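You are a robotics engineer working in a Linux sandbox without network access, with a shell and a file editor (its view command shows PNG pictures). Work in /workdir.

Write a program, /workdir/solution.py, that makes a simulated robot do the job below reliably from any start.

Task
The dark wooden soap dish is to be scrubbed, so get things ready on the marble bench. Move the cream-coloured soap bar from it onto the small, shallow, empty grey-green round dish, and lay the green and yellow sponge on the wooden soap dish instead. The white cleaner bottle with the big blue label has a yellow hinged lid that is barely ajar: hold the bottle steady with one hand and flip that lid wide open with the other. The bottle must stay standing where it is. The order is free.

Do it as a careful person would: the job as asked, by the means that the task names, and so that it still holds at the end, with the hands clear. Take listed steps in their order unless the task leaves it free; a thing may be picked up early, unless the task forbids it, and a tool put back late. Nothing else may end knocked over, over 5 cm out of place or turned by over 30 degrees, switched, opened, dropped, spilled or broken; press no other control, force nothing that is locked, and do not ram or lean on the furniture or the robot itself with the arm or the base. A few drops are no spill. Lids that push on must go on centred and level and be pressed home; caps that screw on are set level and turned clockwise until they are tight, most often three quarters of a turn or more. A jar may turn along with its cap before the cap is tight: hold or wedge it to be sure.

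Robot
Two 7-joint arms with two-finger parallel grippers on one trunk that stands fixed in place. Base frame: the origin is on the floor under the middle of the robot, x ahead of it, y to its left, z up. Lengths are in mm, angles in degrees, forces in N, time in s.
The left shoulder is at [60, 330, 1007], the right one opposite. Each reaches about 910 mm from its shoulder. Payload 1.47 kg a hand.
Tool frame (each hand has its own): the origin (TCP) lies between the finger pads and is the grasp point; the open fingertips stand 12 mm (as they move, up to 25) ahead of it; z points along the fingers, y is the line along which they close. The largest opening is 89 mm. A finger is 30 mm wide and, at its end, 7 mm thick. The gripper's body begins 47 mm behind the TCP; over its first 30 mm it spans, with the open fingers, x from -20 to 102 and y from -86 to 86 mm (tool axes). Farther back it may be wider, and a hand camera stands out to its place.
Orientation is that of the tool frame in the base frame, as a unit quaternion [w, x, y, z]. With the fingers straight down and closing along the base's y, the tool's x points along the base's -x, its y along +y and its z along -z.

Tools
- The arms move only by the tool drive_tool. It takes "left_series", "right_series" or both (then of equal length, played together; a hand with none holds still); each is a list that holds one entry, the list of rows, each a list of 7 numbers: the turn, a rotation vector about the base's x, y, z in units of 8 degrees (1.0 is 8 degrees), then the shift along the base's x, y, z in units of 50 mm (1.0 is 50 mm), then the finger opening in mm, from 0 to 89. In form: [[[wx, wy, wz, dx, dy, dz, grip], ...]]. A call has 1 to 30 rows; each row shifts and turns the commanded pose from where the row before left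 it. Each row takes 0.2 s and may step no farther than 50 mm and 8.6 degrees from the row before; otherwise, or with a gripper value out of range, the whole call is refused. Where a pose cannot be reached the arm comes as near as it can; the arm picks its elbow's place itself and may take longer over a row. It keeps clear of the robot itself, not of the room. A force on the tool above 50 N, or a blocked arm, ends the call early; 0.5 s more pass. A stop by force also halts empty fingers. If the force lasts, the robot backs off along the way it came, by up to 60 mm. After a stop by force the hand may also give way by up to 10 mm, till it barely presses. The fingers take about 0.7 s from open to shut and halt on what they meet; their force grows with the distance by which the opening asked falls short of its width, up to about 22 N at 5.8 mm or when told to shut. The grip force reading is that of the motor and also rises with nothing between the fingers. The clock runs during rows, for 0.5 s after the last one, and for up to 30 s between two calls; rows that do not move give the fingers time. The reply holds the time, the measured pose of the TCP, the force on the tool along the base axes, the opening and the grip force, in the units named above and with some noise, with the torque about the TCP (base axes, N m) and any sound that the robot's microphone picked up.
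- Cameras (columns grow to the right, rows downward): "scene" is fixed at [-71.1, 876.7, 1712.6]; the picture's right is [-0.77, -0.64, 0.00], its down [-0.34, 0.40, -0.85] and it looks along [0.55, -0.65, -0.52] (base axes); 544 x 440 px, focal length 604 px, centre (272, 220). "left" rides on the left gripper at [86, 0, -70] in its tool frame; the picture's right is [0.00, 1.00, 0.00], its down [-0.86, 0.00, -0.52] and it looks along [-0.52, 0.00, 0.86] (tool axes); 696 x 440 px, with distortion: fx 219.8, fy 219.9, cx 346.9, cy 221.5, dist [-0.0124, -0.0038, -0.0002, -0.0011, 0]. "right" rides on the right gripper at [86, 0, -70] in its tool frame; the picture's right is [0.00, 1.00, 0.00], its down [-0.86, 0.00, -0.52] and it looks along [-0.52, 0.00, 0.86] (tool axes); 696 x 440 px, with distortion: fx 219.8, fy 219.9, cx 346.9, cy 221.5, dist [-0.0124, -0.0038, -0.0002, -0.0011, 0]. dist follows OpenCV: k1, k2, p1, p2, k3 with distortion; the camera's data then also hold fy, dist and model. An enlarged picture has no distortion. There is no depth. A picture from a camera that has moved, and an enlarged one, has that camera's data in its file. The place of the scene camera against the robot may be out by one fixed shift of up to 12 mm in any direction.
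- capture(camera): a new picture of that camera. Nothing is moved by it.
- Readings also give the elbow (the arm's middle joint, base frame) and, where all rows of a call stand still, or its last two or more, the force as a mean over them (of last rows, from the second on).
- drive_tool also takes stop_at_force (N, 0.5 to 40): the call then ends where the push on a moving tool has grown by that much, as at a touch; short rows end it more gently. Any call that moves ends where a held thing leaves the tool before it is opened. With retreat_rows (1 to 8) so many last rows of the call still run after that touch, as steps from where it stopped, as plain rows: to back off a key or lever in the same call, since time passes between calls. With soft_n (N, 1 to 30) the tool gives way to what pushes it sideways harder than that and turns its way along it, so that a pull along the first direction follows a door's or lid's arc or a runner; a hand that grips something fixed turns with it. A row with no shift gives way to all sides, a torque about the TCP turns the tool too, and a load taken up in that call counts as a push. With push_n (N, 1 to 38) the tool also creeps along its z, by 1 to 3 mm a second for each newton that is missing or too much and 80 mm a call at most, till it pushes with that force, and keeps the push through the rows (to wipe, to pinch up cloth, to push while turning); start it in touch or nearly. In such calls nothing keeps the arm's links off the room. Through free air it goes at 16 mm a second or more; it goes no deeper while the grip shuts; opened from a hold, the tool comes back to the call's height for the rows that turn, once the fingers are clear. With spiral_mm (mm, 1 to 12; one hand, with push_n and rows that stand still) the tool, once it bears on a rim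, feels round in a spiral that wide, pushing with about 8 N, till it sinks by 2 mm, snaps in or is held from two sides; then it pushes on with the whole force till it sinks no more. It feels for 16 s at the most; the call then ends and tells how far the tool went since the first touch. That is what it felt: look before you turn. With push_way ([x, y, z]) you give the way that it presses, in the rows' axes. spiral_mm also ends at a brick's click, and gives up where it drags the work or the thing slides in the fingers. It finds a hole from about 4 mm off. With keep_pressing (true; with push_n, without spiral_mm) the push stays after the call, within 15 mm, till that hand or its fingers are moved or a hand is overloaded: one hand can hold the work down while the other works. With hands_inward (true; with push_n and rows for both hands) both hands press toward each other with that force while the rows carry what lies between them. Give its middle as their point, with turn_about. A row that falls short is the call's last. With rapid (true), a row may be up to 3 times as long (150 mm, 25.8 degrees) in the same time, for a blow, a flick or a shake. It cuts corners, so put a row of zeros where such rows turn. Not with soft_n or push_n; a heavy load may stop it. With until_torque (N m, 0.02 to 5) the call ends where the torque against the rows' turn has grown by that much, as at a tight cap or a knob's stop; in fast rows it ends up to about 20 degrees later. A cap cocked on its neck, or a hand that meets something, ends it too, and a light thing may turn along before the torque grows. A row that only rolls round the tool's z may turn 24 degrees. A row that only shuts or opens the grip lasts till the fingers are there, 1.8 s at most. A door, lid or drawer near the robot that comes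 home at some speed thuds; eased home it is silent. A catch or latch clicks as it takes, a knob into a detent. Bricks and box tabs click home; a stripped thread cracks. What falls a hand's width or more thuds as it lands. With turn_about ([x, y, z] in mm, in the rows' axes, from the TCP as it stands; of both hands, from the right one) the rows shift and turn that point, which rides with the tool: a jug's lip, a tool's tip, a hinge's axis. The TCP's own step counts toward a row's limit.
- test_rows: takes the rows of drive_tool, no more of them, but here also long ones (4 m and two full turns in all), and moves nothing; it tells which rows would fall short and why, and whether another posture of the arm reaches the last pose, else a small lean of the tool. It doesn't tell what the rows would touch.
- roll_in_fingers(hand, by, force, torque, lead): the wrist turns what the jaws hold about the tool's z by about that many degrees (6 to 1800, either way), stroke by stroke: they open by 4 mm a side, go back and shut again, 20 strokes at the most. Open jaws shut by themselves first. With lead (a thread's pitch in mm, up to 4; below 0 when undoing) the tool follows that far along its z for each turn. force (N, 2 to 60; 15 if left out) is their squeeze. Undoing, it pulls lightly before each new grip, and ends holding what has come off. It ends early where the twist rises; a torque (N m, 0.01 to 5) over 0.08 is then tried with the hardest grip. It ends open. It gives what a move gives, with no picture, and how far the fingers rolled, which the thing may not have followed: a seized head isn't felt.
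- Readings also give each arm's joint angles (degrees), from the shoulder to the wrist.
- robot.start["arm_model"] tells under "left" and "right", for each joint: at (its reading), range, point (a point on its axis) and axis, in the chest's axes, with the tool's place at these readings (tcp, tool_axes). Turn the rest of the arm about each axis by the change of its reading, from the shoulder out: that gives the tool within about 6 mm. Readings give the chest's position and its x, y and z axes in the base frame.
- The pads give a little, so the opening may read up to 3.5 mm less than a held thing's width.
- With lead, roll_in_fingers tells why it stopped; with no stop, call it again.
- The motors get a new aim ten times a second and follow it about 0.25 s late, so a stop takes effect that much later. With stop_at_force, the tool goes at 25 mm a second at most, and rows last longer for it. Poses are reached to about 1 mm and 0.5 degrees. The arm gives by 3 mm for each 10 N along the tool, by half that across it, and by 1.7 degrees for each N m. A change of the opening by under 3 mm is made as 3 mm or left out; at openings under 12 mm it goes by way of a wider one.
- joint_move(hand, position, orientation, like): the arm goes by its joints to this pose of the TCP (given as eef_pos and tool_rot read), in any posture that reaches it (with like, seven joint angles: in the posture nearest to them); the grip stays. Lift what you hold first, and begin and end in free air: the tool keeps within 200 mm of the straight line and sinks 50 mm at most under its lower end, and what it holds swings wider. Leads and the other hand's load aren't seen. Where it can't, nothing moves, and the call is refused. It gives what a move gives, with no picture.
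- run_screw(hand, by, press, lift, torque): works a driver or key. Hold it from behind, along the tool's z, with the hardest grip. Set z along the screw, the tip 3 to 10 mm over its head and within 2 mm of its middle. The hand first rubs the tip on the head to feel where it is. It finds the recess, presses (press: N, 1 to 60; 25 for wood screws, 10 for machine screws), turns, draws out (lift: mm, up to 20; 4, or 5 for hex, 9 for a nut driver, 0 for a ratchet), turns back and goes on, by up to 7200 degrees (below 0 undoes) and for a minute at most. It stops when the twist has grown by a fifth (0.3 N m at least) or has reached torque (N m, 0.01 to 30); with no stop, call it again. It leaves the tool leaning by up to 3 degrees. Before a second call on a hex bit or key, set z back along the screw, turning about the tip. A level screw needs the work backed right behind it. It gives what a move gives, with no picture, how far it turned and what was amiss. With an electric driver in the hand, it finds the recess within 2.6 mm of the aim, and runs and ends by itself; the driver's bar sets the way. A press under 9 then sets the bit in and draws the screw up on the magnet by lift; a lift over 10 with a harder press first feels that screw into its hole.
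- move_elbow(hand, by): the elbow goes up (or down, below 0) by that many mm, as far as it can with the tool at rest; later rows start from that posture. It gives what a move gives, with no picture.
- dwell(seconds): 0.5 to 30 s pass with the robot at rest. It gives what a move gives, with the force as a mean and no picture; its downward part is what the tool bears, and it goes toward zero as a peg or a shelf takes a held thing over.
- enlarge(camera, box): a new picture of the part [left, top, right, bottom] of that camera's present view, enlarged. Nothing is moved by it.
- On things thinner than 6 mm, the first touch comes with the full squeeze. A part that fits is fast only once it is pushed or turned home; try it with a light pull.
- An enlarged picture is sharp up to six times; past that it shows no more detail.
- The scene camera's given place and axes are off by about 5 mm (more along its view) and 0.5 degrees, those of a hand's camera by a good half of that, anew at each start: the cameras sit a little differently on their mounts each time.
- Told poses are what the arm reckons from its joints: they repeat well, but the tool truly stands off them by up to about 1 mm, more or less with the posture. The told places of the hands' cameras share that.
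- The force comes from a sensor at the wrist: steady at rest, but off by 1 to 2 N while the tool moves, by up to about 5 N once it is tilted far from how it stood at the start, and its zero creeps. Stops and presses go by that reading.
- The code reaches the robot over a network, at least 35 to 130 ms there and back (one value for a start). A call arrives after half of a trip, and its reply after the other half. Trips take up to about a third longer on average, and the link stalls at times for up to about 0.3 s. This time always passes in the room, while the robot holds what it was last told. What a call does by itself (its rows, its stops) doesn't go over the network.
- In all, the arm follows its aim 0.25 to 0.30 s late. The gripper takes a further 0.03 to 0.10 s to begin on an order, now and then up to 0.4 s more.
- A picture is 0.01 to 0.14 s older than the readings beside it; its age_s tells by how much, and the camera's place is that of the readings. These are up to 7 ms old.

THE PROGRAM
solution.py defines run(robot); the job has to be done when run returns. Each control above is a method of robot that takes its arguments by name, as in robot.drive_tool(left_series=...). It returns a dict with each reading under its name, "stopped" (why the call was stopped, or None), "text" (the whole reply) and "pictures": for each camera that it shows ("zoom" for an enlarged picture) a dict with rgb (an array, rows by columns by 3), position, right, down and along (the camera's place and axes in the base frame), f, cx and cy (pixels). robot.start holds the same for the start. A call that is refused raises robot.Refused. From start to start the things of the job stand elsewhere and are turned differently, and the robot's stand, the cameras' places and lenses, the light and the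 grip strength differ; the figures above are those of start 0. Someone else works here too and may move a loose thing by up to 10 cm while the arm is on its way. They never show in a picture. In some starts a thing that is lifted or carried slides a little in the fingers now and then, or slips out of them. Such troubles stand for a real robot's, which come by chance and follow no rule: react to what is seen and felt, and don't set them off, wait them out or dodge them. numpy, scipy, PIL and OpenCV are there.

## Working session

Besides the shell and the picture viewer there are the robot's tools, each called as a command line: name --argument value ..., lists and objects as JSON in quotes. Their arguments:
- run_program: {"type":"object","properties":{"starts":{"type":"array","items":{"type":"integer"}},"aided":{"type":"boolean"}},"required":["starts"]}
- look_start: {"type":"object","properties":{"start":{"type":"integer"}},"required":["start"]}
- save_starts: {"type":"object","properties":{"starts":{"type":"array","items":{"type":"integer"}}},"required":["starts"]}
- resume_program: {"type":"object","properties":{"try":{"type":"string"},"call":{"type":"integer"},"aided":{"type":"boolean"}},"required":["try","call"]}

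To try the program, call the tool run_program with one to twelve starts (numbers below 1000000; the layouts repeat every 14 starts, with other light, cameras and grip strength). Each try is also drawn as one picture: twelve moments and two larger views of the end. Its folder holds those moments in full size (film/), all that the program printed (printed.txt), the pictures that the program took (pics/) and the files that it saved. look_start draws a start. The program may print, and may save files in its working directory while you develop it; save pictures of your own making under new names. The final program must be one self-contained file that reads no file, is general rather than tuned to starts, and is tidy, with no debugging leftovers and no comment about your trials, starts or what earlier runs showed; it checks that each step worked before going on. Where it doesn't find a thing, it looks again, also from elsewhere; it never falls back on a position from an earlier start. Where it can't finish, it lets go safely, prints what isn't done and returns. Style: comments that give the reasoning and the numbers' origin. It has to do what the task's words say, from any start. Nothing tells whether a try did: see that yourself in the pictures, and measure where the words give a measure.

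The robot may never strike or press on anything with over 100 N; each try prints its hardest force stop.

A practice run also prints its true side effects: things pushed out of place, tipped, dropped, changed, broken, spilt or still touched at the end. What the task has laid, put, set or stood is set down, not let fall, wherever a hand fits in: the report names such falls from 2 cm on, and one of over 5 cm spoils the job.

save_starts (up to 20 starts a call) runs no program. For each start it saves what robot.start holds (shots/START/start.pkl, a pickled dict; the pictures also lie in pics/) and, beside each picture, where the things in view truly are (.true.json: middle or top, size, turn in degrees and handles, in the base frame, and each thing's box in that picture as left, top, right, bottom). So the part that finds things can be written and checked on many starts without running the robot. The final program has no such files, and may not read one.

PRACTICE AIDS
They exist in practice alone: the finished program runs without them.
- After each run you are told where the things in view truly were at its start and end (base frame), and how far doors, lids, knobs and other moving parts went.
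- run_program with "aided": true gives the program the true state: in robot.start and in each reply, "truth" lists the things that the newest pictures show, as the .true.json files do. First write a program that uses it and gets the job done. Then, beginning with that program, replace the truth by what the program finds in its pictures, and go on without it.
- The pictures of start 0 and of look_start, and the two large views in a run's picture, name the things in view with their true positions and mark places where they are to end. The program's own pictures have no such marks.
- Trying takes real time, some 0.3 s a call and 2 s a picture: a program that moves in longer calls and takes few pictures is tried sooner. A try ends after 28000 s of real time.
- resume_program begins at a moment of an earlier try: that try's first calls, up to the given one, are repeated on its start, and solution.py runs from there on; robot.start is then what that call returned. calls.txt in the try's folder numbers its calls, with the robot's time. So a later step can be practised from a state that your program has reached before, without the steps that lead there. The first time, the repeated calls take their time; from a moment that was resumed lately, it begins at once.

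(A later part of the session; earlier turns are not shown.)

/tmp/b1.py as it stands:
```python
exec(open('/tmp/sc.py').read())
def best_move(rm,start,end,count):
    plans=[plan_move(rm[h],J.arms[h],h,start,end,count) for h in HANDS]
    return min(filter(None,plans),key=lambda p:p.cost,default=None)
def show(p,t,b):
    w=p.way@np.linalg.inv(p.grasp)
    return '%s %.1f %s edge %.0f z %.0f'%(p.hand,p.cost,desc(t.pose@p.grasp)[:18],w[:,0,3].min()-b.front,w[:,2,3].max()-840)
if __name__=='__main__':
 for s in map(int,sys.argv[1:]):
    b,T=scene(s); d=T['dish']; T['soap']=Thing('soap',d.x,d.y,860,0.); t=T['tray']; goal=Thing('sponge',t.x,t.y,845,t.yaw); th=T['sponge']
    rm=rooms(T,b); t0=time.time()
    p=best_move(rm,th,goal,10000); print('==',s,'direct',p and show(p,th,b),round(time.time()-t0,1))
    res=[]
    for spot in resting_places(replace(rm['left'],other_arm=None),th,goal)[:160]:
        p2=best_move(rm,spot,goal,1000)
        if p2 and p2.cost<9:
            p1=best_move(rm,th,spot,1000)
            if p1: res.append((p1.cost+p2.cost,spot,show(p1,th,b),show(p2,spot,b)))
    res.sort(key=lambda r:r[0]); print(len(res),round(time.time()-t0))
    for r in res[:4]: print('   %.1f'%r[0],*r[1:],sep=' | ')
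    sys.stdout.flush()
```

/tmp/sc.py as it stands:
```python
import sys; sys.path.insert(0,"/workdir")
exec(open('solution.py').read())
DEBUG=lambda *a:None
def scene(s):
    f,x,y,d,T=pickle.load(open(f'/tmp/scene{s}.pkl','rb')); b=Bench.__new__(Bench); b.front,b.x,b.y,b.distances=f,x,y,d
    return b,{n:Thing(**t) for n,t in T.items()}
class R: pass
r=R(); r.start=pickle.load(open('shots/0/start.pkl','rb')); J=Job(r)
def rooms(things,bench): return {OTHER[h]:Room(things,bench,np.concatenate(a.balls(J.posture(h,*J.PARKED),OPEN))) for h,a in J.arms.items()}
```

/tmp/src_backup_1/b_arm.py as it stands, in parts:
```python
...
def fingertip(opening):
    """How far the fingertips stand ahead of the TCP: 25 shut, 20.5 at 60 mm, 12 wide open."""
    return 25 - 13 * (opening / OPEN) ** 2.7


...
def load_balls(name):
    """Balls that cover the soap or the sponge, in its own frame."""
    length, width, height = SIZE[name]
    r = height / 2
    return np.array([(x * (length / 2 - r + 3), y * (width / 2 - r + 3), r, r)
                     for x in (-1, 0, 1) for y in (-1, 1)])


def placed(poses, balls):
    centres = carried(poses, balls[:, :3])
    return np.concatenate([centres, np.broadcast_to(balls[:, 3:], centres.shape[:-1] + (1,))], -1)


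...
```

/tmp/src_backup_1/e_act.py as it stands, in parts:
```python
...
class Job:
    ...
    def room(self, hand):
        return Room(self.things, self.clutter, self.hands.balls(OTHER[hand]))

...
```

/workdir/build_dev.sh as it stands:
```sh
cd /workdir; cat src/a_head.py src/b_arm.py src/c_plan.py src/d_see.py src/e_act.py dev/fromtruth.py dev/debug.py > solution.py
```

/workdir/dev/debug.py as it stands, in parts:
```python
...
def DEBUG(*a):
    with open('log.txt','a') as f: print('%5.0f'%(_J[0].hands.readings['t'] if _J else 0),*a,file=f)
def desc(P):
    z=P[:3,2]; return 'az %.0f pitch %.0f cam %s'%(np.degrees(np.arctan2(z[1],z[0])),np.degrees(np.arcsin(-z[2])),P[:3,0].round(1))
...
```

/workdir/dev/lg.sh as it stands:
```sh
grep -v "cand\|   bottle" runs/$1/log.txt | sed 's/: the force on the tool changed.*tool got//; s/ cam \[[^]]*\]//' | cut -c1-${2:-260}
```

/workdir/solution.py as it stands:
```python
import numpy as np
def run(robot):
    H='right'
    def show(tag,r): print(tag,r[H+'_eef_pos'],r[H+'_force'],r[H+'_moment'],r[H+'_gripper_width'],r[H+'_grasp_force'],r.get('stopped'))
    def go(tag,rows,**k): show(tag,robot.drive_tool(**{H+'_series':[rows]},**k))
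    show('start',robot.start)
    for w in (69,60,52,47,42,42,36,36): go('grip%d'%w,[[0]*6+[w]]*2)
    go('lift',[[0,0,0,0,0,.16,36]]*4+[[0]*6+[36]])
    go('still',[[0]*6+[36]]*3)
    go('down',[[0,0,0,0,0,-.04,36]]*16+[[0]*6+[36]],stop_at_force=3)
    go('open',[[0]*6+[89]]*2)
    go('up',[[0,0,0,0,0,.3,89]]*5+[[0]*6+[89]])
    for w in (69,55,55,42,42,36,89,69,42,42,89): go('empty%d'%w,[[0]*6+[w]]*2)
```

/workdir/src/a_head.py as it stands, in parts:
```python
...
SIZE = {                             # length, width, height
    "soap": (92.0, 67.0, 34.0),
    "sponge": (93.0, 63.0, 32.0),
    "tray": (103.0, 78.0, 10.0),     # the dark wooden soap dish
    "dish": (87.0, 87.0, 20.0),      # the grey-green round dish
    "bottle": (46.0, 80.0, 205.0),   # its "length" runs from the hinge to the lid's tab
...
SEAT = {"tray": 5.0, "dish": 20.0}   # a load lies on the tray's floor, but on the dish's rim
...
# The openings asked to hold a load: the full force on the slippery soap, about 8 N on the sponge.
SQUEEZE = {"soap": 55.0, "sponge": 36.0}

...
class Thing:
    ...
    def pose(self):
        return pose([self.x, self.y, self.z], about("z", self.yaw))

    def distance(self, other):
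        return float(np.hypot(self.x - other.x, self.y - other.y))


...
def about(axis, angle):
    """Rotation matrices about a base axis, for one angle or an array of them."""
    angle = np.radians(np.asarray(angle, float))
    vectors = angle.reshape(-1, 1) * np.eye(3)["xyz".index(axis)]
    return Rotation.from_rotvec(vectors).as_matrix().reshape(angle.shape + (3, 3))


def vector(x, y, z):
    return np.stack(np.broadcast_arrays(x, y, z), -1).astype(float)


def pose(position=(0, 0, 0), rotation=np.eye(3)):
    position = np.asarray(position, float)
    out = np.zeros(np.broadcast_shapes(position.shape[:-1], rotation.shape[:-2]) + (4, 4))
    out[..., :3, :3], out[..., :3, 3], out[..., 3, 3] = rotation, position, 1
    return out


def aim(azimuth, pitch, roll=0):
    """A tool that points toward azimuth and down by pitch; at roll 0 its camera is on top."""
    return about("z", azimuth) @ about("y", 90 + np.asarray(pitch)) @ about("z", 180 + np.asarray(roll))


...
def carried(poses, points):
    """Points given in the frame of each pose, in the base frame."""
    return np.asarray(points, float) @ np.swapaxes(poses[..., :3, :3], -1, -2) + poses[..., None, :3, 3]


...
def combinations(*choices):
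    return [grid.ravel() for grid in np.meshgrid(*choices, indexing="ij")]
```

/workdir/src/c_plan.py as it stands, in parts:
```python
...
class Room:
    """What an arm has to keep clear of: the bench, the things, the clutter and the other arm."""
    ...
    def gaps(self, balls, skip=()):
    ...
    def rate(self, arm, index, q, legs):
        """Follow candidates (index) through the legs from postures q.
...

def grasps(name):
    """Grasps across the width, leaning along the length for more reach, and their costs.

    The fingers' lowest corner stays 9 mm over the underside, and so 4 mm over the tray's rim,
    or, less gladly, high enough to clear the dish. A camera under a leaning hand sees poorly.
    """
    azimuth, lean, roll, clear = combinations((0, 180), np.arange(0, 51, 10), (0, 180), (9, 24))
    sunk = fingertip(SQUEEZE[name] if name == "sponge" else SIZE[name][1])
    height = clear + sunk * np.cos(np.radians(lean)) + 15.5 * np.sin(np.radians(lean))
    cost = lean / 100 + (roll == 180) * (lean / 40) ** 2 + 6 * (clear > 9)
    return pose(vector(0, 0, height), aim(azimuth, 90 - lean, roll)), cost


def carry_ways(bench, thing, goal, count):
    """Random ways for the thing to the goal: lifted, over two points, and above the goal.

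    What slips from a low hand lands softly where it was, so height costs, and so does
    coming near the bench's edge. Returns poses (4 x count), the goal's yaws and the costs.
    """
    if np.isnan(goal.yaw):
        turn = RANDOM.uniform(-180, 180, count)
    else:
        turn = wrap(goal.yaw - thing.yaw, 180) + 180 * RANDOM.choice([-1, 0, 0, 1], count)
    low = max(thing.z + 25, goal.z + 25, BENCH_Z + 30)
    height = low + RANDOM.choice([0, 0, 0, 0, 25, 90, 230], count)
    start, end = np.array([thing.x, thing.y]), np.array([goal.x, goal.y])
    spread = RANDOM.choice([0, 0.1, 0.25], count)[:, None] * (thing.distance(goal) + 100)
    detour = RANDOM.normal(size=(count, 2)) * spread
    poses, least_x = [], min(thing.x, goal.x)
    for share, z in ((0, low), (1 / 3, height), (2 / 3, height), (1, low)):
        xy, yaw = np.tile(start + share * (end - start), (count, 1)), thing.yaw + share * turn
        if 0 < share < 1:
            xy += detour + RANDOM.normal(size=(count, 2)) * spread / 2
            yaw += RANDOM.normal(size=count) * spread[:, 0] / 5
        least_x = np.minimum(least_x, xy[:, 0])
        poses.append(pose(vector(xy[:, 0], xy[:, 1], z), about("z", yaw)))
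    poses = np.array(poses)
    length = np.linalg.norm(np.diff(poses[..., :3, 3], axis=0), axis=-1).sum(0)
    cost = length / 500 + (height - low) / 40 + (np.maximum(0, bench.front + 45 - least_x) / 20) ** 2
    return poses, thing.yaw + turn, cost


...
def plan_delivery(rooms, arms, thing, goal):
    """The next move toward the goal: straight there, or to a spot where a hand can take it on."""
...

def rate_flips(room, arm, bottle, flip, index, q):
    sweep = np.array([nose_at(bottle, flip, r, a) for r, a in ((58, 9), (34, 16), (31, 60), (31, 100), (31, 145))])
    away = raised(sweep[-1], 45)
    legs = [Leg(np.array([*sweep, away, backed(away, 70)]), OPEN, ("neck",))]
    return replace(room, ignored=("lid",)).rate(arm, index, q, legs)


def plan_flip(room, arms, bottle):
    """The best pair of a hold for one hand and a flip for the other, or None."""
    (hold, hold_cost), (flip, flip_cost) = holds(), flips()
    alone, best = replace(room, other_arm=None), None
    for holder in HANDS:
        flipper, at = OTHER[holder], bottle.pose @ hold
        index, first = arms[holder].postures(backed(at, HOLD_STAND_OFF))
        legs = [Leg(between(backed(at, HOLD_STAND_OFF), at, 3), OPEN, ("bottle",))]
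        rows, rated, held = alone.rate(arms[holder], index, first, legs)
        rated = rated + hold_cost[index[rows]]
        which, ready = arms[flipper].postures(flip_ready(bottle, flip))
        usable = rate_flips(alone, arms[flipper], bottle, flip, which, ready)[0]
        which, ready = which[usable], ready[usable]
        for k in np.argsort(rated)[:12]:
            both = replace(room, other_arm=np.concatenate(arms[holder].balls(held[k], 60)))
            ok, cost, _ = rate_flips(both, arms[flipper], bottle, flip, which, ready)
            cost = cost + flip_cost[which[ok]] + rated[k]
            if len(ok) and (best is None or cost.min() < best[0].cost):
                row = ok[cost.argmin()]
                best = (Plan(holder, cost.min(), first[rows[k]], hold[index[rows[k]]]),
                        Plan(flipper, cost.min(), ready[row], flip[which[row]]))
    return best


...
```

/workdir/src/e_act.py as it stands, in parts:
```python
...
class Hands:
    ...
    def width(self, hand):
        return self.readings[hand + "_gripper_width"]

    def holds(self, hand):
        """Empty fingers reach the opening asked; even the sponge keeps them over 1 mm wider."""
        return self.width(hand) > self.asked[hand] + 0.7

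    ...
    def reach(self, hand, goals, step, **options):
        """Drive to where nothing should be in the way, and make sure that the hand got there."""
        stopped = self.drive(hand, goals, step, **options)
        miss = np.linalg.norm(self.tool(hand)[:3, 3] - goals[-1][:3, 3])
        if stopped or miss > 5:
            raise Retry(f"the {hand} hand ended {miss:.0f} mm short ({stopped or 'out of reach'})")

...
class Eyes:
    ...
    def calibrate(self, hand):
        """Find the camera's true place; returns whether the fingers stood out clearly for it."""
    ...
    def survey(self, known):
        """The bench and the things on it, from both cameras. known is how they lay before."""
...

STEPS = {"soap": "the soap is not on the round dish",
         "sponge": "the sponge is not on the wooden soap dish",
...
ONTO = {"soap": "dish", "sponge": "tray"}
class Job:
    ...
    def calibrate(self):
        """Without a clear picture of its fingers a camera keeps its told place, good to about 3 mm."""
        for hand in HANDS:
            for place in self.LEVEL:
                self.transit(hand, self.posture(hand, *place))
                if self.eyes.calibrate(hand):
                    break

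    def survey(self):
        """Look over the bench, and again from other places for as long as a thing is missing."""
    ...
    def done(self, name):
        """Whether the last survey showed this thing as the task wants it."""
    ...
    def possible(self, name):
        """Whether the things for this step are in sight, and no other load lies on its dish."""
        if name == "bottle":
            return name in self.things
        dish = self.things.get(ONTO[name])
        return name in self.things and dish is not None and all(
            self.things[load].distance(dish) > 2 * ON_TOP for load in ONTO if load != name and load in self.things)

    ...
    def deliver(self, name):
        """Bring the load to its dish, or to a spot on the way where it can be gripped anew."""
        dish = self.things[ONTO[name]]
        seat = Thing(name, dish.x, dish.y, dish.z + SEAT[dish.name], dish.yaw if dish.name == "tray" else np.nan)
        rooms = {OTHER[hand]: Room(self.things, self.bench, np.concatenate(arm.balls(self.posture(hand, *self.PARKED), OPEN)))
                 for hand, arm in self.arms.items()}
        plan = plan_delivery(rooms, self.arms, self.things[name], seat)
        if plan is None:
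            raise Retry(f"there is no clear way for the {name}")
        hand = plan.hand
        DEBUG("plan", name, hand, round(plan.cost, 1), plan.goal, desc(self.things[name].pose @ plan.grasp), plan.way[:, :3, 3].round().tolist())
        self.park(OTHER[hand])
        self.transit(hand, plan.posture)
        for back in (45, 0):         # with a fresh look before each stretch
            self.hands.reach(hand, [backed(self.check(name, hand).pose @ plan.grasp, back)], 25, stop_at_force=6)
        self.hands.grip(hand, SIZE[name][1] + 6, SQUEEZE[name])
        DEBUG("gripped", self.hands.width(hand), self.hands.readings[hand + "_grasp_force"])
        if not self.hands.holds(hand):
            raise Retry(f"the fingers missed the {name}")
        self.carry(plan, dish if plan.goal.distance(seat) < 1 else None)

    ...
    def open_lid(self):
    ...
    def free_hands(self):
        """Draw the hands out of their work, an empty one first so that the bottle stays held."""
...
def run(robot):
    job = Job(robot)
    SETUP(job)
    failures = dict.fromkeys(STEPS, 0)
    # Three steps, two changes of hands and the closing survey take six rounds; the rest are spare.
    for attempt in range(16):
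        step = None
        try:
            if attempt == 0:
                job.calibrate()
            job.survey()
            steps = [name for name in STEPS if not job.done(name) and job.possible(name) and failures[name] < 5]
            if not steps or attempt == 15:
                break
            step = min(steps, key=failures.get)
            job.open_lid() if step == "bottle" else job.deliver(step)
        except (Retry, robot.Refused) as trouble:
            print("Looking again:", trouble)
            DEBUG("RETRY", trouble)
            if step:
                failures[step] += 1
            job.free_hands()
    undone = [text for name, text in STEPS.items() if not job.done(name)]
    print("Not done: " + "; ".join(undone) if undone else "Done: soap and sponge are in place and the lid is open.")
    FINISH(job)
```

```bash
cd /workdir && python3 - <<'EOF'
def sub(f,a,b):
    s=open(f).read(); assert s.count(a)==1,(f,a,s.count(a)); open(f,'w').write(s.replace(a,b))
sub('src/a_head.py','"sponge": 36.0}','"sponge": 42.0}')
sub('src/e_act.py','''        """Empty fingers reach the opening asked; even the sponge keeps them over 1 mm wider."""
        return self.width(hand) > self.asked[hand] + 0.7''','''        """Empty fingers that are not shut read no force; even the sponge resists with over 5 N."""
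        return self.readings[hand + "_grasp_force"] > 2.5''')
sub('src/e_act.py','''        if stopped or miss > 5:
''','''        if stopped or miss > 10:     # an arm that bore on something springs back by up to 5 mm
''')
s=open('src/c_plan.py').read()
a=s.index('def grasps(name):'); b=s.index('def carry_ways')
s=s[:a]+'''def grasps(name):
    """Grasps across the width and their costs. For more reach the hand leans along the length,
    and on the sponge, which gives, it may also tilt sideways.

    The fingers' lowest corner stays 9 mm over the underside, and so 4 mm over the tray's rim,
    or, less gladly, high enough to clear the dish. A camera under a leaning hand sees poorly.
    """
    tilts = (0, -TILT, TILT) if name == "sponge" else (0,)
    azimuth, lean, roll, clear, tilt = combinations((0, 180), np.arange(0, 51, 10), (0, 180), (9, 24), tilts)
    rotation = about("x", tilt) @ aim(azimuth, 90 - lean, roll)
    opening = SQUEEZE[name] if name == "sponge" else SIZE[name][1]
    corners = vector(*combinations((-15.5, 15.5), (-opening / 2 - 7, opening / 2 + 7)), fingertip(opening))
    # A tilted hand goes deeper, or its upper finger would hardly bite.
    height = clear - 5 * (tilt != 0) - carried(pose(rotation=rotation), corners)[..., 2].min(1)
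    aside = (SIZE[name][2] / 2 - height) * np.tan(np.radians(tilt))
    cost = lean / 100 + (roll == 180) * (lean / 40) ** 2 + 6 * (clear > 9) + TILTCOST * (tilt != 0)
    usable = (tilt == 0) | (clear == 9)
    return pose(vector(0, aside, height), rotation)[usable], cost[usable]

TILT = 15
TILTCOST = 2

'''+s[b:]
open('src/c_plan.py','w').write(s)
EOF
sh build_dev.sh; cat > /tmp/b2.py <<'EOF'
exec(open('/tmp/b1.py').read().split("if __name__")[0])
def cases(n,seed):
    rng=np.random.default_rng(seed); out=[]
    while len(out)<n:
        s=rng.integers(14); b,T=scene(s); d=T['dish']; T['soap']=Thing('soap',d.x,d.y,860,rng.uniform(-90,90))
        th=T['sponge']; an=rng.uniform(0,6.28); r=rng.uniform(30,100)
        th=T['sponge']=replace(th,x=th.x+r*np.cos(an),y=th.y+r*np.sin(an),yaw=rng.uniform(-90,90))
        balls=placed(th.pose,load_balls('sponge'))
        gap=min(g for _,g in Room(T,b).gaps(balls,('sponge','bench')))
        if gap>25 and th.x>b.front+45: out.append((s,b,T))
    return out
def chain(b,T,name='sponge',verbose=False):
    T=dict(T); t=T[ONTO[name]]; goal=Thing(name,t.x,t.y,840+SEAT[t.name],t.yaw if t.name=='tray' else np.nan); out=[];cost=0
    for k in range(4):
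        p=plan_delivery(rooms(T,b),J.arms,T[name],goal)
        if p is None: return 99,out+['NONE']
        out.append(show(p,T[name],b)+' tilt%.0f'%np.degrees(np.arcsin(p.grasp[2,1]))); T[name]=p.goal; cost+=p.cost
        if p.goal.distance(goal)<1: return cost,out
    return 98,out
if __name__=='__main__':
    TILT=float(sys.argv[1])
    if not TILT: TILT=15; TILTCOST=1000
    if sys.argv[2]=='base':
        for s in range(14):
            b,T=scene(s); d=T['dish']; T['soap']=Thing('soap',d.x,d.y,860,0.); t0=time.time()
            c,o=chain(b,T); print(s,'%.1f'%c,*o,round(time.time()-t0),sep=' | ',flush=True)
    else:
        for s,b,T in cases(int(sys.argv[2]),0):
            t0=time.time(); c,o=chain(b,T); print(s,T['sponge'],'%.1f'%c,*o,round(time.time()-t0),sep=' | ',flush=True)
EOF
export OMP_NUM_THREADS=1; (python3 /tmp/b2.py 15 base > /tmp/o1.txt 2>&1 &  python3 /tmp/b2.py 25 base > /tmp/o2.txt 2>&1; wait); cat /tmp/o1.txt /tmp/o2.txt
```

```text
0 | 3.9 | left 0.5 az -124 pitch 90 c edge 65 z 30 tilt0 | right 3.4 az 26 pitch 60 cam edge 35 z 30 tilt0 | 17
1 | 5.5 | left 1.4 az -26 pitch 70 ca edge 60 z 30 tilt0 | right 4.1 az 25 pitch 60 cam edge 32 z 30 tilt0 | 14
2 | 2.2 | right 2.2 az 37 pitch 70 cam edge 44 z 30 tilt0 | 2
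3 | 9.4 | left 0.4 az -55 pitch 90 ca edge 86 z 30 tilt0 | right 9.0 az 27 pitch 50 cam edge 36 z 260 tilt0 | 37
4 | 5.3 | left 4.8 az 37 pitch 70 cam edge 89 z 120 tilt0 | right 0.5 az -124 pitch 90 c edge 89 z 30 tilt0 | 22
5 | 3.4 | right 3.4 az 70 pitch 75 cam edge 42 z 30 tilt15 | 2
6 | 3.7 | left 3.7 az 2 pitch 75 cam  edge 46 z 30 tilt15 | 1
7 | 2.5 | left 2.5 az -16 pitch 60 ca edge 66 z 30 tilt0 | 2
8 | 10.4 | right 10.4 az 67 pitch 57 cam edge 61 z 260 tilt15 | 18
9 | 9.6 | left 9.6 az -9 pitch 60 cam edge 112 z 260 tilt-0 | 22
10 | 9.4 | left 0.5 az -62 pitch 80 ca edge 68 z 30 tilt0 | right 8.9 az -1 pitch 50 cam edge 108 z 260 tilt0 | 24
11 | 5.5 | left 5.5 az -104 pitch 72 c edge 47 z 30 tilt15 | 21
12 | 10.5 | left 10.5 az -38 pitch 48 ca edge 112 z 260 tilt-15 | 16
13 | 3.9 | right 3.9 az 83 pitch 38 cam edge 112 z 30 tilt-15 | 1
0 | 3.8 | left 0.5 az -124 pitch 90 c edge 65 z 30 tilt-0 | right 3.3 az 26 pitch 80 cam edge 35 z 30 tilt0 | 16
1 | 5.2 | left 0.8 az 154 pitch 90 ca edge 62 z 30 tilt0 | right 4.3 az 11 pitch 63 cam edge 34 z 30 tilt25 | 16
2 | 2.2 | right 2.2 az 37 pitch 70 cam edge 44 z 30 tilt0 | 2
3 | 8.8 | left 0.3 az -55 pitch 90 ca edge 76 z 30 tilt0 | right 8.5 az 4 pitch 60 cam  edge 76 z 260 tilt0 | 40
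4 | 6.4 | left 6.4 az -53 pitch 65 ca edge 112 z 120 tilt-25 | 22
5 | 3.7 | right 3.7 az -20 pitch 60 ca edge 54 z 55 tilt0 | 2
6 | 3.6 | right 3.6 az 25 pitch 63 cam edge 52 z 30 tilt25 | 1
7 | 2.5 | left 2.5 az -16 pitch 60 ca edge 66 z 30 tilt0 | 3
8 | 8.6 | right 8.6 az 42 pitch 58 cam edge 16 z 30 tilt25 | 18
9 | 8.5 | left 7.2 az -59 pitch 58 ca edge 176 z 120 tilt25 | right 1.3 az 74 pitch 50 cam edge 112 z 30 tilt0 | 25
10 | 8.8 | left 0.5 az 118 pitch 90 ca edge 68 z 30 tilt-0 | right 8.3 az -15 pitch 50 ca edge 112 z 260 tilt0 | 26
11 | 4.3 | left 4.3 az -70 pitch 65 ca edge 46 z 30 tilt-25 | 1
12 | 11.0 | left 11.0 az -28 pitch 44 ca edge 112 z 260 tilt-25 | 19
13 | 4.8 | right 4.8 az 71 pitch 50 cam edge 112 z 30 tilt0 | 22
```

```bash
cd /workdir && export OMP_NUM_THREADS=1; (timeout 560 python3 /tmp/b2.py 0 30 > /tmp/o1.txt 2>&1 &  timeout 560 python3 /tmp/b2.py 20 30 > /tmp/o2.txt 2>&1; wait); paste <(cut -d'|' -f1-3 /tmp/o1.txt) <(cut -d'|' -f3- /tmp/o2.txt | sed 's/ c[a-z]* *edge/ e/g; s/pitch/p/g')
```

```text
11 | sponge(704 62 840 y56) | 1002.1 	 4.0 | right 4.0 az -6 p 68 e 36 z 30 tilt20 | 1
7 | sponge(675 254 840 y-84) | 1.6 	 1.7 | left 1.7 az -84 p 50 e 71 z 30 tilt0 | 2
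1 | sponge(710 318 840 y31) | 3.7 	 5.2 | left 0.7 az 31 p 90 e 55 z 30 tilt0 | right 4.5 az 43 p 68 e 23 z 30 tilt20 | 15
13 | sponge(715 25 840 y-34) | 1002.6 	 3.2 | right 3.2 az 83 p 68 e 112 z 30 tilt-20 | 1
5 | sponge(648 61 840 y13) | 2.9 	 2.6 | right 2.6 az 13 p 60 e 60 z 30 tilt0 | 1
9 | sponge(612 379 840 y-48) | 9.2 	 8.5 | left 8.5 az -48 p 70 e 46 z 260 tilt0 | 22
4 | sponge(764 271 840 y-74) | 4.3 	 4.3 | left 4.3 az -74 p 60 e 112 z 120 tilt0 | 1
8 | sponge(583 230 840 y80) | 8.7 	 9.1 | right 9.1 az 80 p 60 e 65 z 260 tilt0 | 14
8 | sponge(662 315 840 y77) | 9.2 	 9.2 | left 0.4 az -103 p 90 e 69 z 30 tilt0 | right 8.8 az 70 p 70 e 48 z 260 tilt0 | 31
5 | sponge(611 26 840 y42) | 1.9 	 2.2 | right 2.2 az 42 p 60 e 54 z 30 tilt0 | 1
12 | sponge(791 402 840 y70) | 9.7 	 10.1 | left 1.2 az 70 p 60 e 223 z 30 tilt0 | left 8.1 az -31 p 50 e 173 z 260 tilt0 | right 0.8 az 11 p 80 e 112 z 30 tilt0 | 40
11 | sponge(615 40 840 y78) | 1.7 	 1.7 | right 1.7 az 78 p 90 e 32 z 30 tilt-0 | 1
0 | sponge(656 246 840 y77) | 3.6 	 5.1 | right 5.1 az 47 p 54 e 37 z 30 tilt-20 | 18
3 | sponge(688 254 840 y-13) | 9.0 	 10.5 | left 10.5 az 31 p 62 e 114 z 260 tilt-20 | 21
0 | sponge(608 293 840 y-46) | 3.8 	 5.1 | left 0.4 az -46 p 90 e 92 z 30 tilt-0 | right 4.7 az 44 p 50 e 38 z 55 tilt0 | 35
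12 | sponge(758 259 840 y-38) | 9.3 	 10.6 | left 10.6 az 5 p 62 e 112 z 260 tilt-20 | 24
11 | sponge(758 78 840 y-15) | 3.6 	 3.5 | left 1.5 az -15 p 70 e 64 z 30 tilt0 | right 2.0 az 45 p 80 e 44 z 30 tilt-0 | 26
3 | sponge(611 140 840 y-67) | 9.3 	 10.6 | right 10.6 az 23 p 70 e 11 z 55 tilt20 | 24
9 | sponge(746 374 840 y-13) | 8.2 	 8.5 | left 8.5 az -13 p 60 e 112 z 260 tilt0 | 29
8 | sponge(642 353 840 y56) | 9.1 	 8.9 | left 0.3 az -124 p 90 e 84 z 30 tilt-0 | right 8.6 az 69 p 50 e 82 z 260 tilt0 | 40
8 | sponge(653 329 840 y39) | 9.3 	 6.8 | left 0.5 az -141 p 90 e 118 z 30 tilt-0 | left 2.6 az -79 p 40 e 118 z 30 tilt0 | right 3.7 az 86 p 40 e 112 z 30 tilt0 | 38
9 | sponge(628 342 840 y-74) | 7.3 	 8.8 | left 8.8 az -74 p 60 e 110 z 120 tilt0 | 28
8 | sponge(577 256 840 y49) | 8.7 	 7.9 | right 7.9 az 49 p 60 e 11 z 30 tilt0 | 21
12 | sponge(764 339 840 y66) | 10.3 	 11.3 | left 11.3 az -70 p 62 e 78 z 260 tilt-20 | 22
9 | sponge(733 419 840 y-33) | 5.4 	 6.3 | left 5.5 az -33 p 60 e 187 z 120 tilt0 | right 0.7 az 1 p 80 e 112 z 30 tilt0 | 31
3 | sponge(667 313 840 y-2) | 9.2 	 8.8 | left 0.4 az -2 p 90 e 113 z 30 tilt0 | right 8.4 az 43 p 60 e 113 z 260 tilt0 | 43
1 | sponge(711 400 840 y54) | 5.3 	 6.3 | left 6.3 az 85 p 54 e 17 z 30 tilt-20 | 16
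```

```bash
cd /workdir && cat > /tmp/b3.py <<'EOF'
exec(open('/tmp/sc.py').read())
rng=np.random.default_rng(int(sys.argv[1]))
S=[scene(s) for s in range(14)]
for i in range(int(sys.argv[2])):
    s=rng.integers(14); b,T=S[s]; T=dict(T); d,t=T['dish'],T['tray']
    T['soap']=Thing('soap',d.x,d.y,860,rng.uniform(-90,90)); T['sponge']=Thing('sponge',t.x,t.y,845,t.yaw)
    o=T['bottle']; T['bottle']=replace(o,x=o.x+rng.uniform(-10,20),y=o.y+rng.uniform(-20,20),yaw=rng.uniform(0,360),lid=20)
    t0=time.time(); p=plan_flip(Room(T,b),J.arms,T['bottle'])
    print(s,T['bottle'],p and '%s %.1f %s h%d | %s'%(p[0].hand,p[0].cost,desc(p[0].grasp)[:16],p[0].grasp[2,3],desc(p[1].grasp)[:16]),round(time.time()-t0),flush=True)
EOF
export OMP_NUM_THREADS=1; (timeout 560 python3 /tmp/b3.py 1 70 > /tmp/o1.txt 2>&1 &  timeout 560 python3 /tmp/b3.py 2 70 > /tmp/o2.txt 2>&1; wait); cat /tmp/o1.txt /tmp/o2.txt > /tmp/o.txt; wc -l /tmp/o.txt; grep -c None /tmp/o.txt; grep None /tmp/o.txt | sort -n; grep -v None /tmp/o.txt | sort -k8 -g | awk '$8>6.5'
```

```text
140 /tmp/o.txt
0
11 bottle(710 -91 840 y318 lid20) left 7.6 az 0 pitch 15 ca h90 | az 120 pitch 16  1
12 bottle(694 90 840 y42 lid20) right 7.6 az 0 pitch 15 ca h90 | az -120 pitch 16 1
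5 bottle(695 -79 840 y321 lid20) left 7.6 az 0 pitch 15 ca h90 | az 120 pitch 16  1
10 bottle(681 -132 840 y306 lid20) left 8.2 az 0 pitch 15 ca h125 | az 135 pitch 23  1
1 bottle(719 51 840 y42 lid20) right 8.3 az 0 pitch 15 ca h125 | az -120 pitch 16 1
5 bottle(711 -65 840 y316 lid20) left 8.3 az 0 pitch 15 ca h125 | az 120 pitch 16  1
6 bottle(683 161 840 y42 lid20) right 8.3 az 0 pitch 15 ca h125 | az -135 pitch 23 1
2 bottle(778 131 840 y231 lid20) right 8.5 az 180 pitch 15  h90 | az 135 pitch 33  0
2 bottle(752 147 840 y222 lid20) right 8.6 az 180 pitch 15  h90 | az 135 pitch 33  0
2 bottle(778 151 840 y195 lid20) right 8.6 az 180 pitch 15  h90 | az 135 pitch 33  0
7 bottle(766 4 840 y318 lid20) left 8.6 az 0 pitch 15 ca h125 | az 120 pitch 16  1
```

```bash
cd /workdir && python3 - <<'EOF'
def sub(f,a,b):
    s=open(f).read(); assert s.count(a)==1,(f,a,s.count(a)); open(f,'w').write(s.replace(a,b))
sub('src/c_plan.py','''TILT = 15
TILTCOST = 2

''','')
sub('src/c_plan.py','(0, -TILT, TILT)','(0, -15, 15)')
sub('src/c_plan.py','''    alone, best = replace(room, other_arm=None), None
''','''    # A lid that stands half open takes up all the room that it will sweep through.
    swept, best = replace(room, things={**room.things, "bottle": replace(bottle, lid=90)}), None
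''')
sub('src/c_plan.py','rows, rated, held = alone.rate(','rows, rated, held = swept.rate(')
sub('src/c_plan.py','rate_flips(alone, ','rate_flips(room, ')
sub('src/e_act.py','''    failures = dict.fromkeys(STEPS, 0)
    # Three steps, two changes of hands and the closing survey take six rounds; the rest are spare.
    for attempt in range(16):
        step = None
        try:
            if attempt == 0:
                job.calibrate()
            job.survey()
            steps = [name for name in STEPS if not job.done(name) and job.possible(name) and failures[name] < 5]
            if not steps or attempt == 15:
                break
            step = min(steps, key=failures.get)
            job.open_lid() if step == "bottle" else job.deliver(step)
        except (Retry, robot.Refused) as trouble:
            print("Looking again:", trouble)
            DEBUG("RETRY", trouble)
            if step:
                failures[step] += 1
            job.free_hands()
''','''    tries = dict.fromkeys(STEPS, 7)  # a step takes one, or up to three if its load changes hands
    for attempt in range(25):
        try:
            if attempt == 0:
                job.calibrate()
            job.survey()
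            step = next((name for name in STEPS if tries[name] and job.possible(name) and not job.done(name)), None)
            if step is None:
                break
            tries[step] -= 1
            job.open_lid() if step == "bottle" else job.deliver(step)
        except (Retry, robot.Refused) as trouble:
            print("Looking again:", trouble)
            DEBUG("RETRY", trouble)
            job.free_hands()
''')
sub('src/e_act.py','''STEPS = {"soap":''','''# The soap has to make room for the sponge, and an open lid would be in the way of the hands.
STEPS = {"soap":''')
sub('src/e_act.py','''desc(self.things[name].pose @ plan.grasp), plan.way''','''desc(self.things[name].pose @ plan.grasp), "tilt", round(np.degrees(np.arcsin(plan.grasp[2, 1]))), plan.way''')
sub('src/c_plan.py','TILTCOST * (tilt != 0)','TILTCOST * (tilt != 0)')
EOF
sh build_dev.sh; cat >> solution.py <<'EOF'

TILTCOST=-4
STEPS.pop('bottle')
EOF
echo >> dev/debug.py; echo "TILTCOST=3" >> dev/debug.py
```

```text
(no output)
```

run_program --starts '[27,33,39,42]' --aided true

```text
start 27: the program ran to its end; ended at 101 s after 76 calls; force stops 0; side effects: none; picture: runs/020_start27/film.png
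truly, at the start (base frame, mm): soap bar middle [630.0, -200.0, 862.0], turned 0.0 degrees; trinket dish middle [789.0, -261.0, 850.0], turned 160.0 degrees; sponge middle [727.0, 89.0, 856.0]; soap dish middle [630.0, -200.0, 845.0], turned 0.0 degrees; cream cleaner middle [571.0, 54.0, 943.0], turned 169.0 degrees; cream cleaner flip lid middle [571.0, 52.0, 1057.0], turned to 20.0 degrees (shut 0.0, open 150.0)
truly, at the end (base frame, mm): soap bar middle [788.0, -257.0, 877.0], turned 53.0 degrees; trinket dish middle [789.0, -261.0, 850.0], turned 160.0 degrees; sponge middle [630.0, -195.0, 863.0]; soap dish middle [630.0, -200.0, 845.0], turned 0.0 degrees; cream cleaner middle [571.0, 54.0, 943.0], turned 169.0 degrees; cream cleaner flip lid middle [571.0, 52.0, 1057.0], turned to 20.0 degrees (shut 0.0, open 150.0)
truly, parts that move: cream cleaner flip lid turns from 0 (shut) to 150 (open) degrees: 20 at the start, 20 to 20 on the way, 20 at the end; dial turns from 0 (shut) to 355 (open) degrees: 0 at the start, 0 to 0 on the way, 0 at the end; brush button slides from 0 (shut) to 2 (open) mm: -0 at the start, -0 to -0 on the way, -0 at the end; top middle drawer slides from 0 (shut) to 380 (open) mm: 0 at the start, 0 to 0 on the way, 0 at the end; top right drawer slides from 0 (shut) to 380 (open) mm: 0 at the start, 0 to 0 on the way, 0 at the end
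Done: soap and sponge are in place and the lid is open.

start 33: the program ran to its end; ended at 208 s after 131 calls; force stops 0; side effects: none; picture: runs/020_start33/film.png
truly, at the start (base frame, mm): soap bar middle [630.0, -200.0, 862.0], turned 0.0 degrees; trinket dish middle [819.0, -274.0, 850.0], turned 119.0 degrees; sponge middle [598.0, 82.0, 856.0]; soap dish middle [630.0, -200.0, 845.0], turned 0.0 degrees; cream cleaner middle [695.0, -80.0, 943.0], turned 71.0 degrees; cream cleaner flip lid middle [693.0, -79.0, 1057.0], turned to 20.0 degrees (shut 0.0, open 150.0)
truly, at the end (base frame, mm): soap bar middle [736.0, -249.0, 857.0], turned 3.0 degrees; trinket dish middle [819.0, -274.0, 850.0], turned 119.0 degrees; sponge middle [632.0, -199.0, 863.0]; soap dish middle [630.0, -200.0, 845.0], turned 0.0 degrees; cream cleaner middle [695.0, -80.0, 943.0], turned 71.0 degrees; cream cleaner flip lid middle [693.0, -79.0, 1057.0], turned to 20.0 degrees (shut 0.0, open 150.0)
truly, parts that move: cream cleaner flip lid turns from 0 (shut) to 150 (open) degrees: 20 at the start, 20 to 20 on the way, 20 at the end; lighter trigger slides from 0 (shut) to 5 (open) mm: -0 at the start, -0 to -0 on the way, -0 at the end; dial turns from 0 (shut) to 355 (open) degrees: 0 at the start, 0 to 0 on the way, 0 at the end; brush button slides from 0 (shut) to 2 (open) mm: -0 at the start, -0 to -0 on the way, -0 at the end; top middle drawer slides from 0 (shut) to 380 (open) mm: 0 at the start, 0 to 0 on the way, 0 at the end; top right drawer slides from 0 (shut) to 380 (open) mm: 0 at the start, 0 to 0 on the way, 0 at the end; top left drawer slides from 0 (shut) to 380 (open) mm: 0 at the start, 0 to 0 on the way, 0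 at the end; second middle drawer slides from 0 (shut) to 380 (open) mm: 0 at the start, 0 to 0 on the way, 0 at the end
Looking again: the right hand ended 1 mm short (stopped in row 6 (right hand): the held thing left the tool; the commanded pose is now the measured one)
Looking again: the soap has been moved
Looking again: there is no clear way for the soap
Looking again: there is no clear way for the soap
Looking again: there is no clear way for the soap
Looking again: there is no clear way for the soap
Looking again: there is no clear way for the soap
Not done: the soap is not on the round dish

start 39: the program ran to its end; ended at 101 s after 77 calls; force stops 0; side effects: none; picture: runs/020_start39/film.png
truly, at the start (base frame, mm): soap bar middle [630.0, -200.0, 862.0], turned 0.0 degrees; trinket dish middle [822.0, -271.0, 850.0], turned -101.0 degrees; sponge middle [674.0, 55.0, 856.0]; soap dish middle [630.0, -200.0, 845.0], turned 0.0 degrees; cream cleaner middle [691.0, -73.0, 943.0], turned 62.0 degrees; cream cleaner flip lid middle [689.0, -72.0, 1057.0], turned to 20.0 degrees (shut 0.0, open 150.0)
truly, at the end (base frame, mm): soap bar middle [824.0, -270.0, 877.0], turned -82.0 degrees; trinket dish middle [822.0, -271.0, 850.0], turned -101.0 degrees; sponge middle [631.0, -201.0, 861.0]; soap dish middle [630.0, -200.0, 845.0], turned 0.0 degrees; cream cleaner middle [691.0, -73.0, 943.0], turned 62.0 degrees; cream cleaner flip lid middle [689.0, -72.0, 1057.0], turned to 20.0 degrees (shut 0.0, open 150.0)
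truly, parts that move: cream cleaner flip lid turns from 0 (shut) to 150 (open) degrees: 20 at the start, 20 to 20 on the way, 20 at the end; dial turns from 0 (shut) to 355 (open) degrees: 0 at the start, 0 to 0 on the way, 0 at the end; brush button slides from 0 (shut) to 2 (open) mm: -0 at the start, -0 to -0 on the way, -0 at the end; top middle drawer slides from 0 (shut) to 380 (open) mm: 0 at the start, 0 to 0 on the way, 0 at the end; top right drawer slides from 0 (shut) to 380 (open) mm: 0 at the start, 0 to 0 on the way, 0 at the end; second middle drawer slides from 0 (shut) to 380 (open) mm: 0 at the start, 0 to 0 on the way, 0 at the end
Done: soap and sponge are in place and the lid is open.

start 42: the program ran to its end; ended at 111 s after 82 calls; force stops 0; side effects: none; picture: runs/020_start42/film.png
truly, at the start (base frame, mm): soap bar middle [630.0, -200.0, 862.0], turned 0.0 degrees; trinket dish middle [760.0, -220.0, 850.0], turned 0.0 degrees; sponge middle [652.0, 312.0, 856.0]; soap dish middle [630.0, -200.0, 845.0], turned 0.0 degrees; cream cleaner middle [665.0, 6.0, 943.0], turned -136.0 degrees; cream cleaner flip lid middle [667.0, 4.0, 1057.0], turned to 20.0 degrees (shut 0.0, open 150.0)
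truly, at the end (base frame, mm): soap bar middle [759.0, -221.0, 877.0], turned -21.0 degrees; trinket dish middle [760.0, -220.0, 850.0], turned 0.0 degrees; sponge middle [630.0, -200.0, 861.0]; soap dish middle [630.0, -200.0, 845.0], turned 0.0 degrees; cream cleaner middle [665.0, 6.0, 943.0], turned -136.0 degrees; cream cleaner flip lid middle [667.0, 4.0, 1057.0], turned to 20.0 degrees (shut 0.0, open 150.0)
truly, parts that move: cream cleaner flip lid turns from 0 (shut) to 150 (open) degrees: 20 at the start, 20 to 20 on the way, 20 at the end; lighter trigger slides from 0 (shut) to 5 (open) mm: -0 at the start, -0 to -0 on the way, -0 at the end; dial turns from 0 (shut) to 355 (open) degrees: 0 at the start, 0 to 0 on the way, 0 at the end; brush button slides from 0 (shut) to 2 (open) mm: -0 at the start, -0 to -0 on the way, -0 at the end; top middle drawer slides from 0 (shut) to 380 (open) mm: 0 at the start, 0 to 0 on the way, 0 at the end; top right drawer slides from 0 (shut) to 380 (open) mm: 0 at the start, 0 to 0 on the way, 0 at the end; top left drawer slides from 0 (shut) to 380 (open) mm: 0 at the start, 0 to 0 on the way, 0 at the end
Done: soap and sponge are in place and the lid is open.
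```

```bash
cd /workdir && sh dev/lg.sh 020_start33 300 | sed -n '3,22p'; grep -h "plan sponge\|gripped 4\|down" runs/020_start{27,39,42}/log.txt | sed 's/stopped in.*tool got//' | cut -c1-130; ls runs/020_start33/pics | head -30; awk '$2>30 && $2<62' runs/020_start33/calls.txt | tr '\n' ';'
```

```text
   14 calibrate right [-2.8 -1.4 -3.5] 0.89
   22 survey 518.0 bottle(696 -79 840 y342 lid17)[1.0 1.4 0 y1 lid20] sponge(599 84 840 y-20)[1.0 1.5 0 y0] soap(630 -198 845 y-90)[0.5 1.5 0 y0] dish(821 -272 840 y0)[2.0 1.5 0 y0] tray(632 -200 840 y-90)[1.5 0.5 0 y0]
   22 plan soap right 1.2 soap(821 -272 860 y-167) az 90 pitch 50 tilt 0 [[630.0, -198.0, 918.0], [694.0, -223.0, 918.0], [758.0, -248.0, 918.0], [821.0, -272.0, 918.0]]
   36   check ('right',) soap(631 -200 845 y-90)[1.0 0.5 0 y0] 0.99 1.0 moved 1.1
   39   check ('right',) soap(632 -200 845 y-90)[1.5 0.5 0 y0] 0.95 1.0 moved 0.5
   44 gripped 68.0 27.8
   46    carry 0 68.0 27.8 [-0.3, 0.2, -1.8]
   48 stopped right stopped in row 6 (right hand): the held thing left the tool; the commanded pose is now the measured one
   48 RETRY the right hand ended 1 mm short (stopped in row 6 (right hand): the held thing left the tool; the commanded pose is now the measured one)
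   61 survey 518.0 bottle(696 -79 840 y342 lid18)[1.4 1.4 0 y1 lid20] sponge(599 84 840 y-20)[1.0 1.5 0 y1] soap(690 -226 846 y-95)[-1.0 1.0 6 y4] dish(820 -272 840 y0)[1.5 1.5 0 y0] tray(632 -199 840 y89)[2.0 1.0 0 y-1]
   61 plan soap right 1.1 soap(820 -272 860 y-164) az 85 pitch 60 tilt 0 [[690.0, -226.0, 918.0], [757.0, -257.0, 918.0], [800.0, -277.0, 918.0], [820.0, -272.0, 918.0]]
   72   check ('right',) soap(692 -226 846 y-100)[1.5 1.0 6 y-1] 0.95 1.0 moved 2.5
   76   check ('right',) soap(738 -248 846 y-91)[2.0 1.5 6 y-4] 0.78 0.75 moved 50.3
   76 RETRY the soap has been moved
   89 survey 518.0 bottle(696 -79 840 y342 lid18)[1.4 1.0 0 y1 lid20] sponge(599 84 840 y-20)[1.0 1.5 0 y0] dish(824 -273 840 y0)[5.5 1.0 0 y0] tray(632 -198 840 y-90)[2.0 1.5 0 y0]
   95 survey 520.0 bottle(697 -78 840 y340 lid17)[1.8 1.6 0 y-1 lid20] sponge(600 84 840 y-20)[1.5 1.5 0 y0] soap(741 -248 840 y-88)[5.0 0.5 0 y-0] dish(820 -272 840 y0)[1.5 1.5 0 y0] tray(632 -199 840 y89)[2.5 1.0 0 y-1]
   95 RETRY there is no clear way for the soap
  106 survey 518.0 bottle(696 -79 840 y-18 lid18)[1.4 1.0 0 y1 lid20] sponge(599 84 840 y-20)[1.0 1.5 0 y0] soap(738 -248 840 y-87)[2.5 0.5 0 y0] dish(820 -273 840 y0)[1.5 1.0 0 y0] tray(632 -198 840 y-90)[2.5 1.5 0 y0]
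  106 RETRY there is no clear way for the soap
  106 survey 520.0 bottle(697 -79 840 y-18 lid18)[1.6 1.0 0 y1 lid20] sponge(599 84 840 y-20)[1.0 1.5 0 y0] soap(747 -248 840 y89)[11.0 1.0 0 y-4] dish(822 -275 840 y0)[2.5 -1.0 0 y0] tray(632 -199 840 y-90)[2.5 1.0 0 y0]
   47 down  [-0.7  0.3  0.1] [1.1, 0.3, -1.9] 68.1
   57 plan sponge right -2.0 sponge(632 -198 845 y90) az 83 pitch 38 cam [0.4 0.5 0.7] tilt -15 [[733.0, 90.0, 907.0], [701.0, -6.
   77 gripped 43.2 4.7
   88 down  [0.9 0.7 4.2] [-2.1, 0.1, 1.2] 43.2
   50 down  [ 0.5 -0.1  0.4] [0.0, -0.6, -1.1] 67.9
   59 plan sponge right -1.1 sponge(631 -200 845 y90) az -15 pitch 65 cam [0.8 0.4 0.3] tilt 15 [[673.0, 62.0, 908.0], [566.0, -43
   77 gripped 44.0 5.8
   89 down  [ 0.7 -1.2  7.1] [0.0, -0.3, 2.7] 43.7
   51 down  [-0.6 -0.6  1. ] [-0.5, 0.3, -1.3] 68.0
   62 plan sponge left 0.9 sponge(630 -200 845 y90) az -100 pitch 57 cam [-0.6 -0.6  0.5] tilt -15 [[648.0, 316.0, 908.0], [566.0,
   85 gripped 43.6 6.1
   99 down  [0.7 0.9 4.8] [-0.1, -0.6, 2.1] 43.2
000_left.json
000_left.png
000_right.json
000_right.png
000_scene.json
000_scene.png
006_left.json
006_left.png
008_left.json
008_left.png
014_right.json
014_right.png
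022_left.json
022_left.png
023_right.json
023_right.png
024_zoom.json
024_zoom.png
025_zoom.json
025_zoom.png
034_zoom.json
034_zoom.png
037_zoom.json
037_zoom.png
052_left.json
052_left.png
053_right.json
053_right.png
054_zoom.json
054_zoom.png
24 31.1 s joint_move;25 32.6 s joint_move;26 34.1 s joint_move;27 35.6 s joint_move;28 35.7 s enlarge;29 39.2 s drive_tool;30 39.3 s enlarge;31 42.0 s drive_tool;32 44.0 s drive_tool;33 46.0 s drive_tool;34 47.9 s drive_tool;35 49.2 s drive_tool;36 52.8 s drive_tool;37 54.8 s joint_move;38 56.5 s joint_move;39 58.0 s joint_move;40 59.4 s joint_move;41 60.8 s joint_move;42 60.9 s capture;43 61.0 s capture;44 61.1 s enlarge;45 61.2 s enlarge;
```

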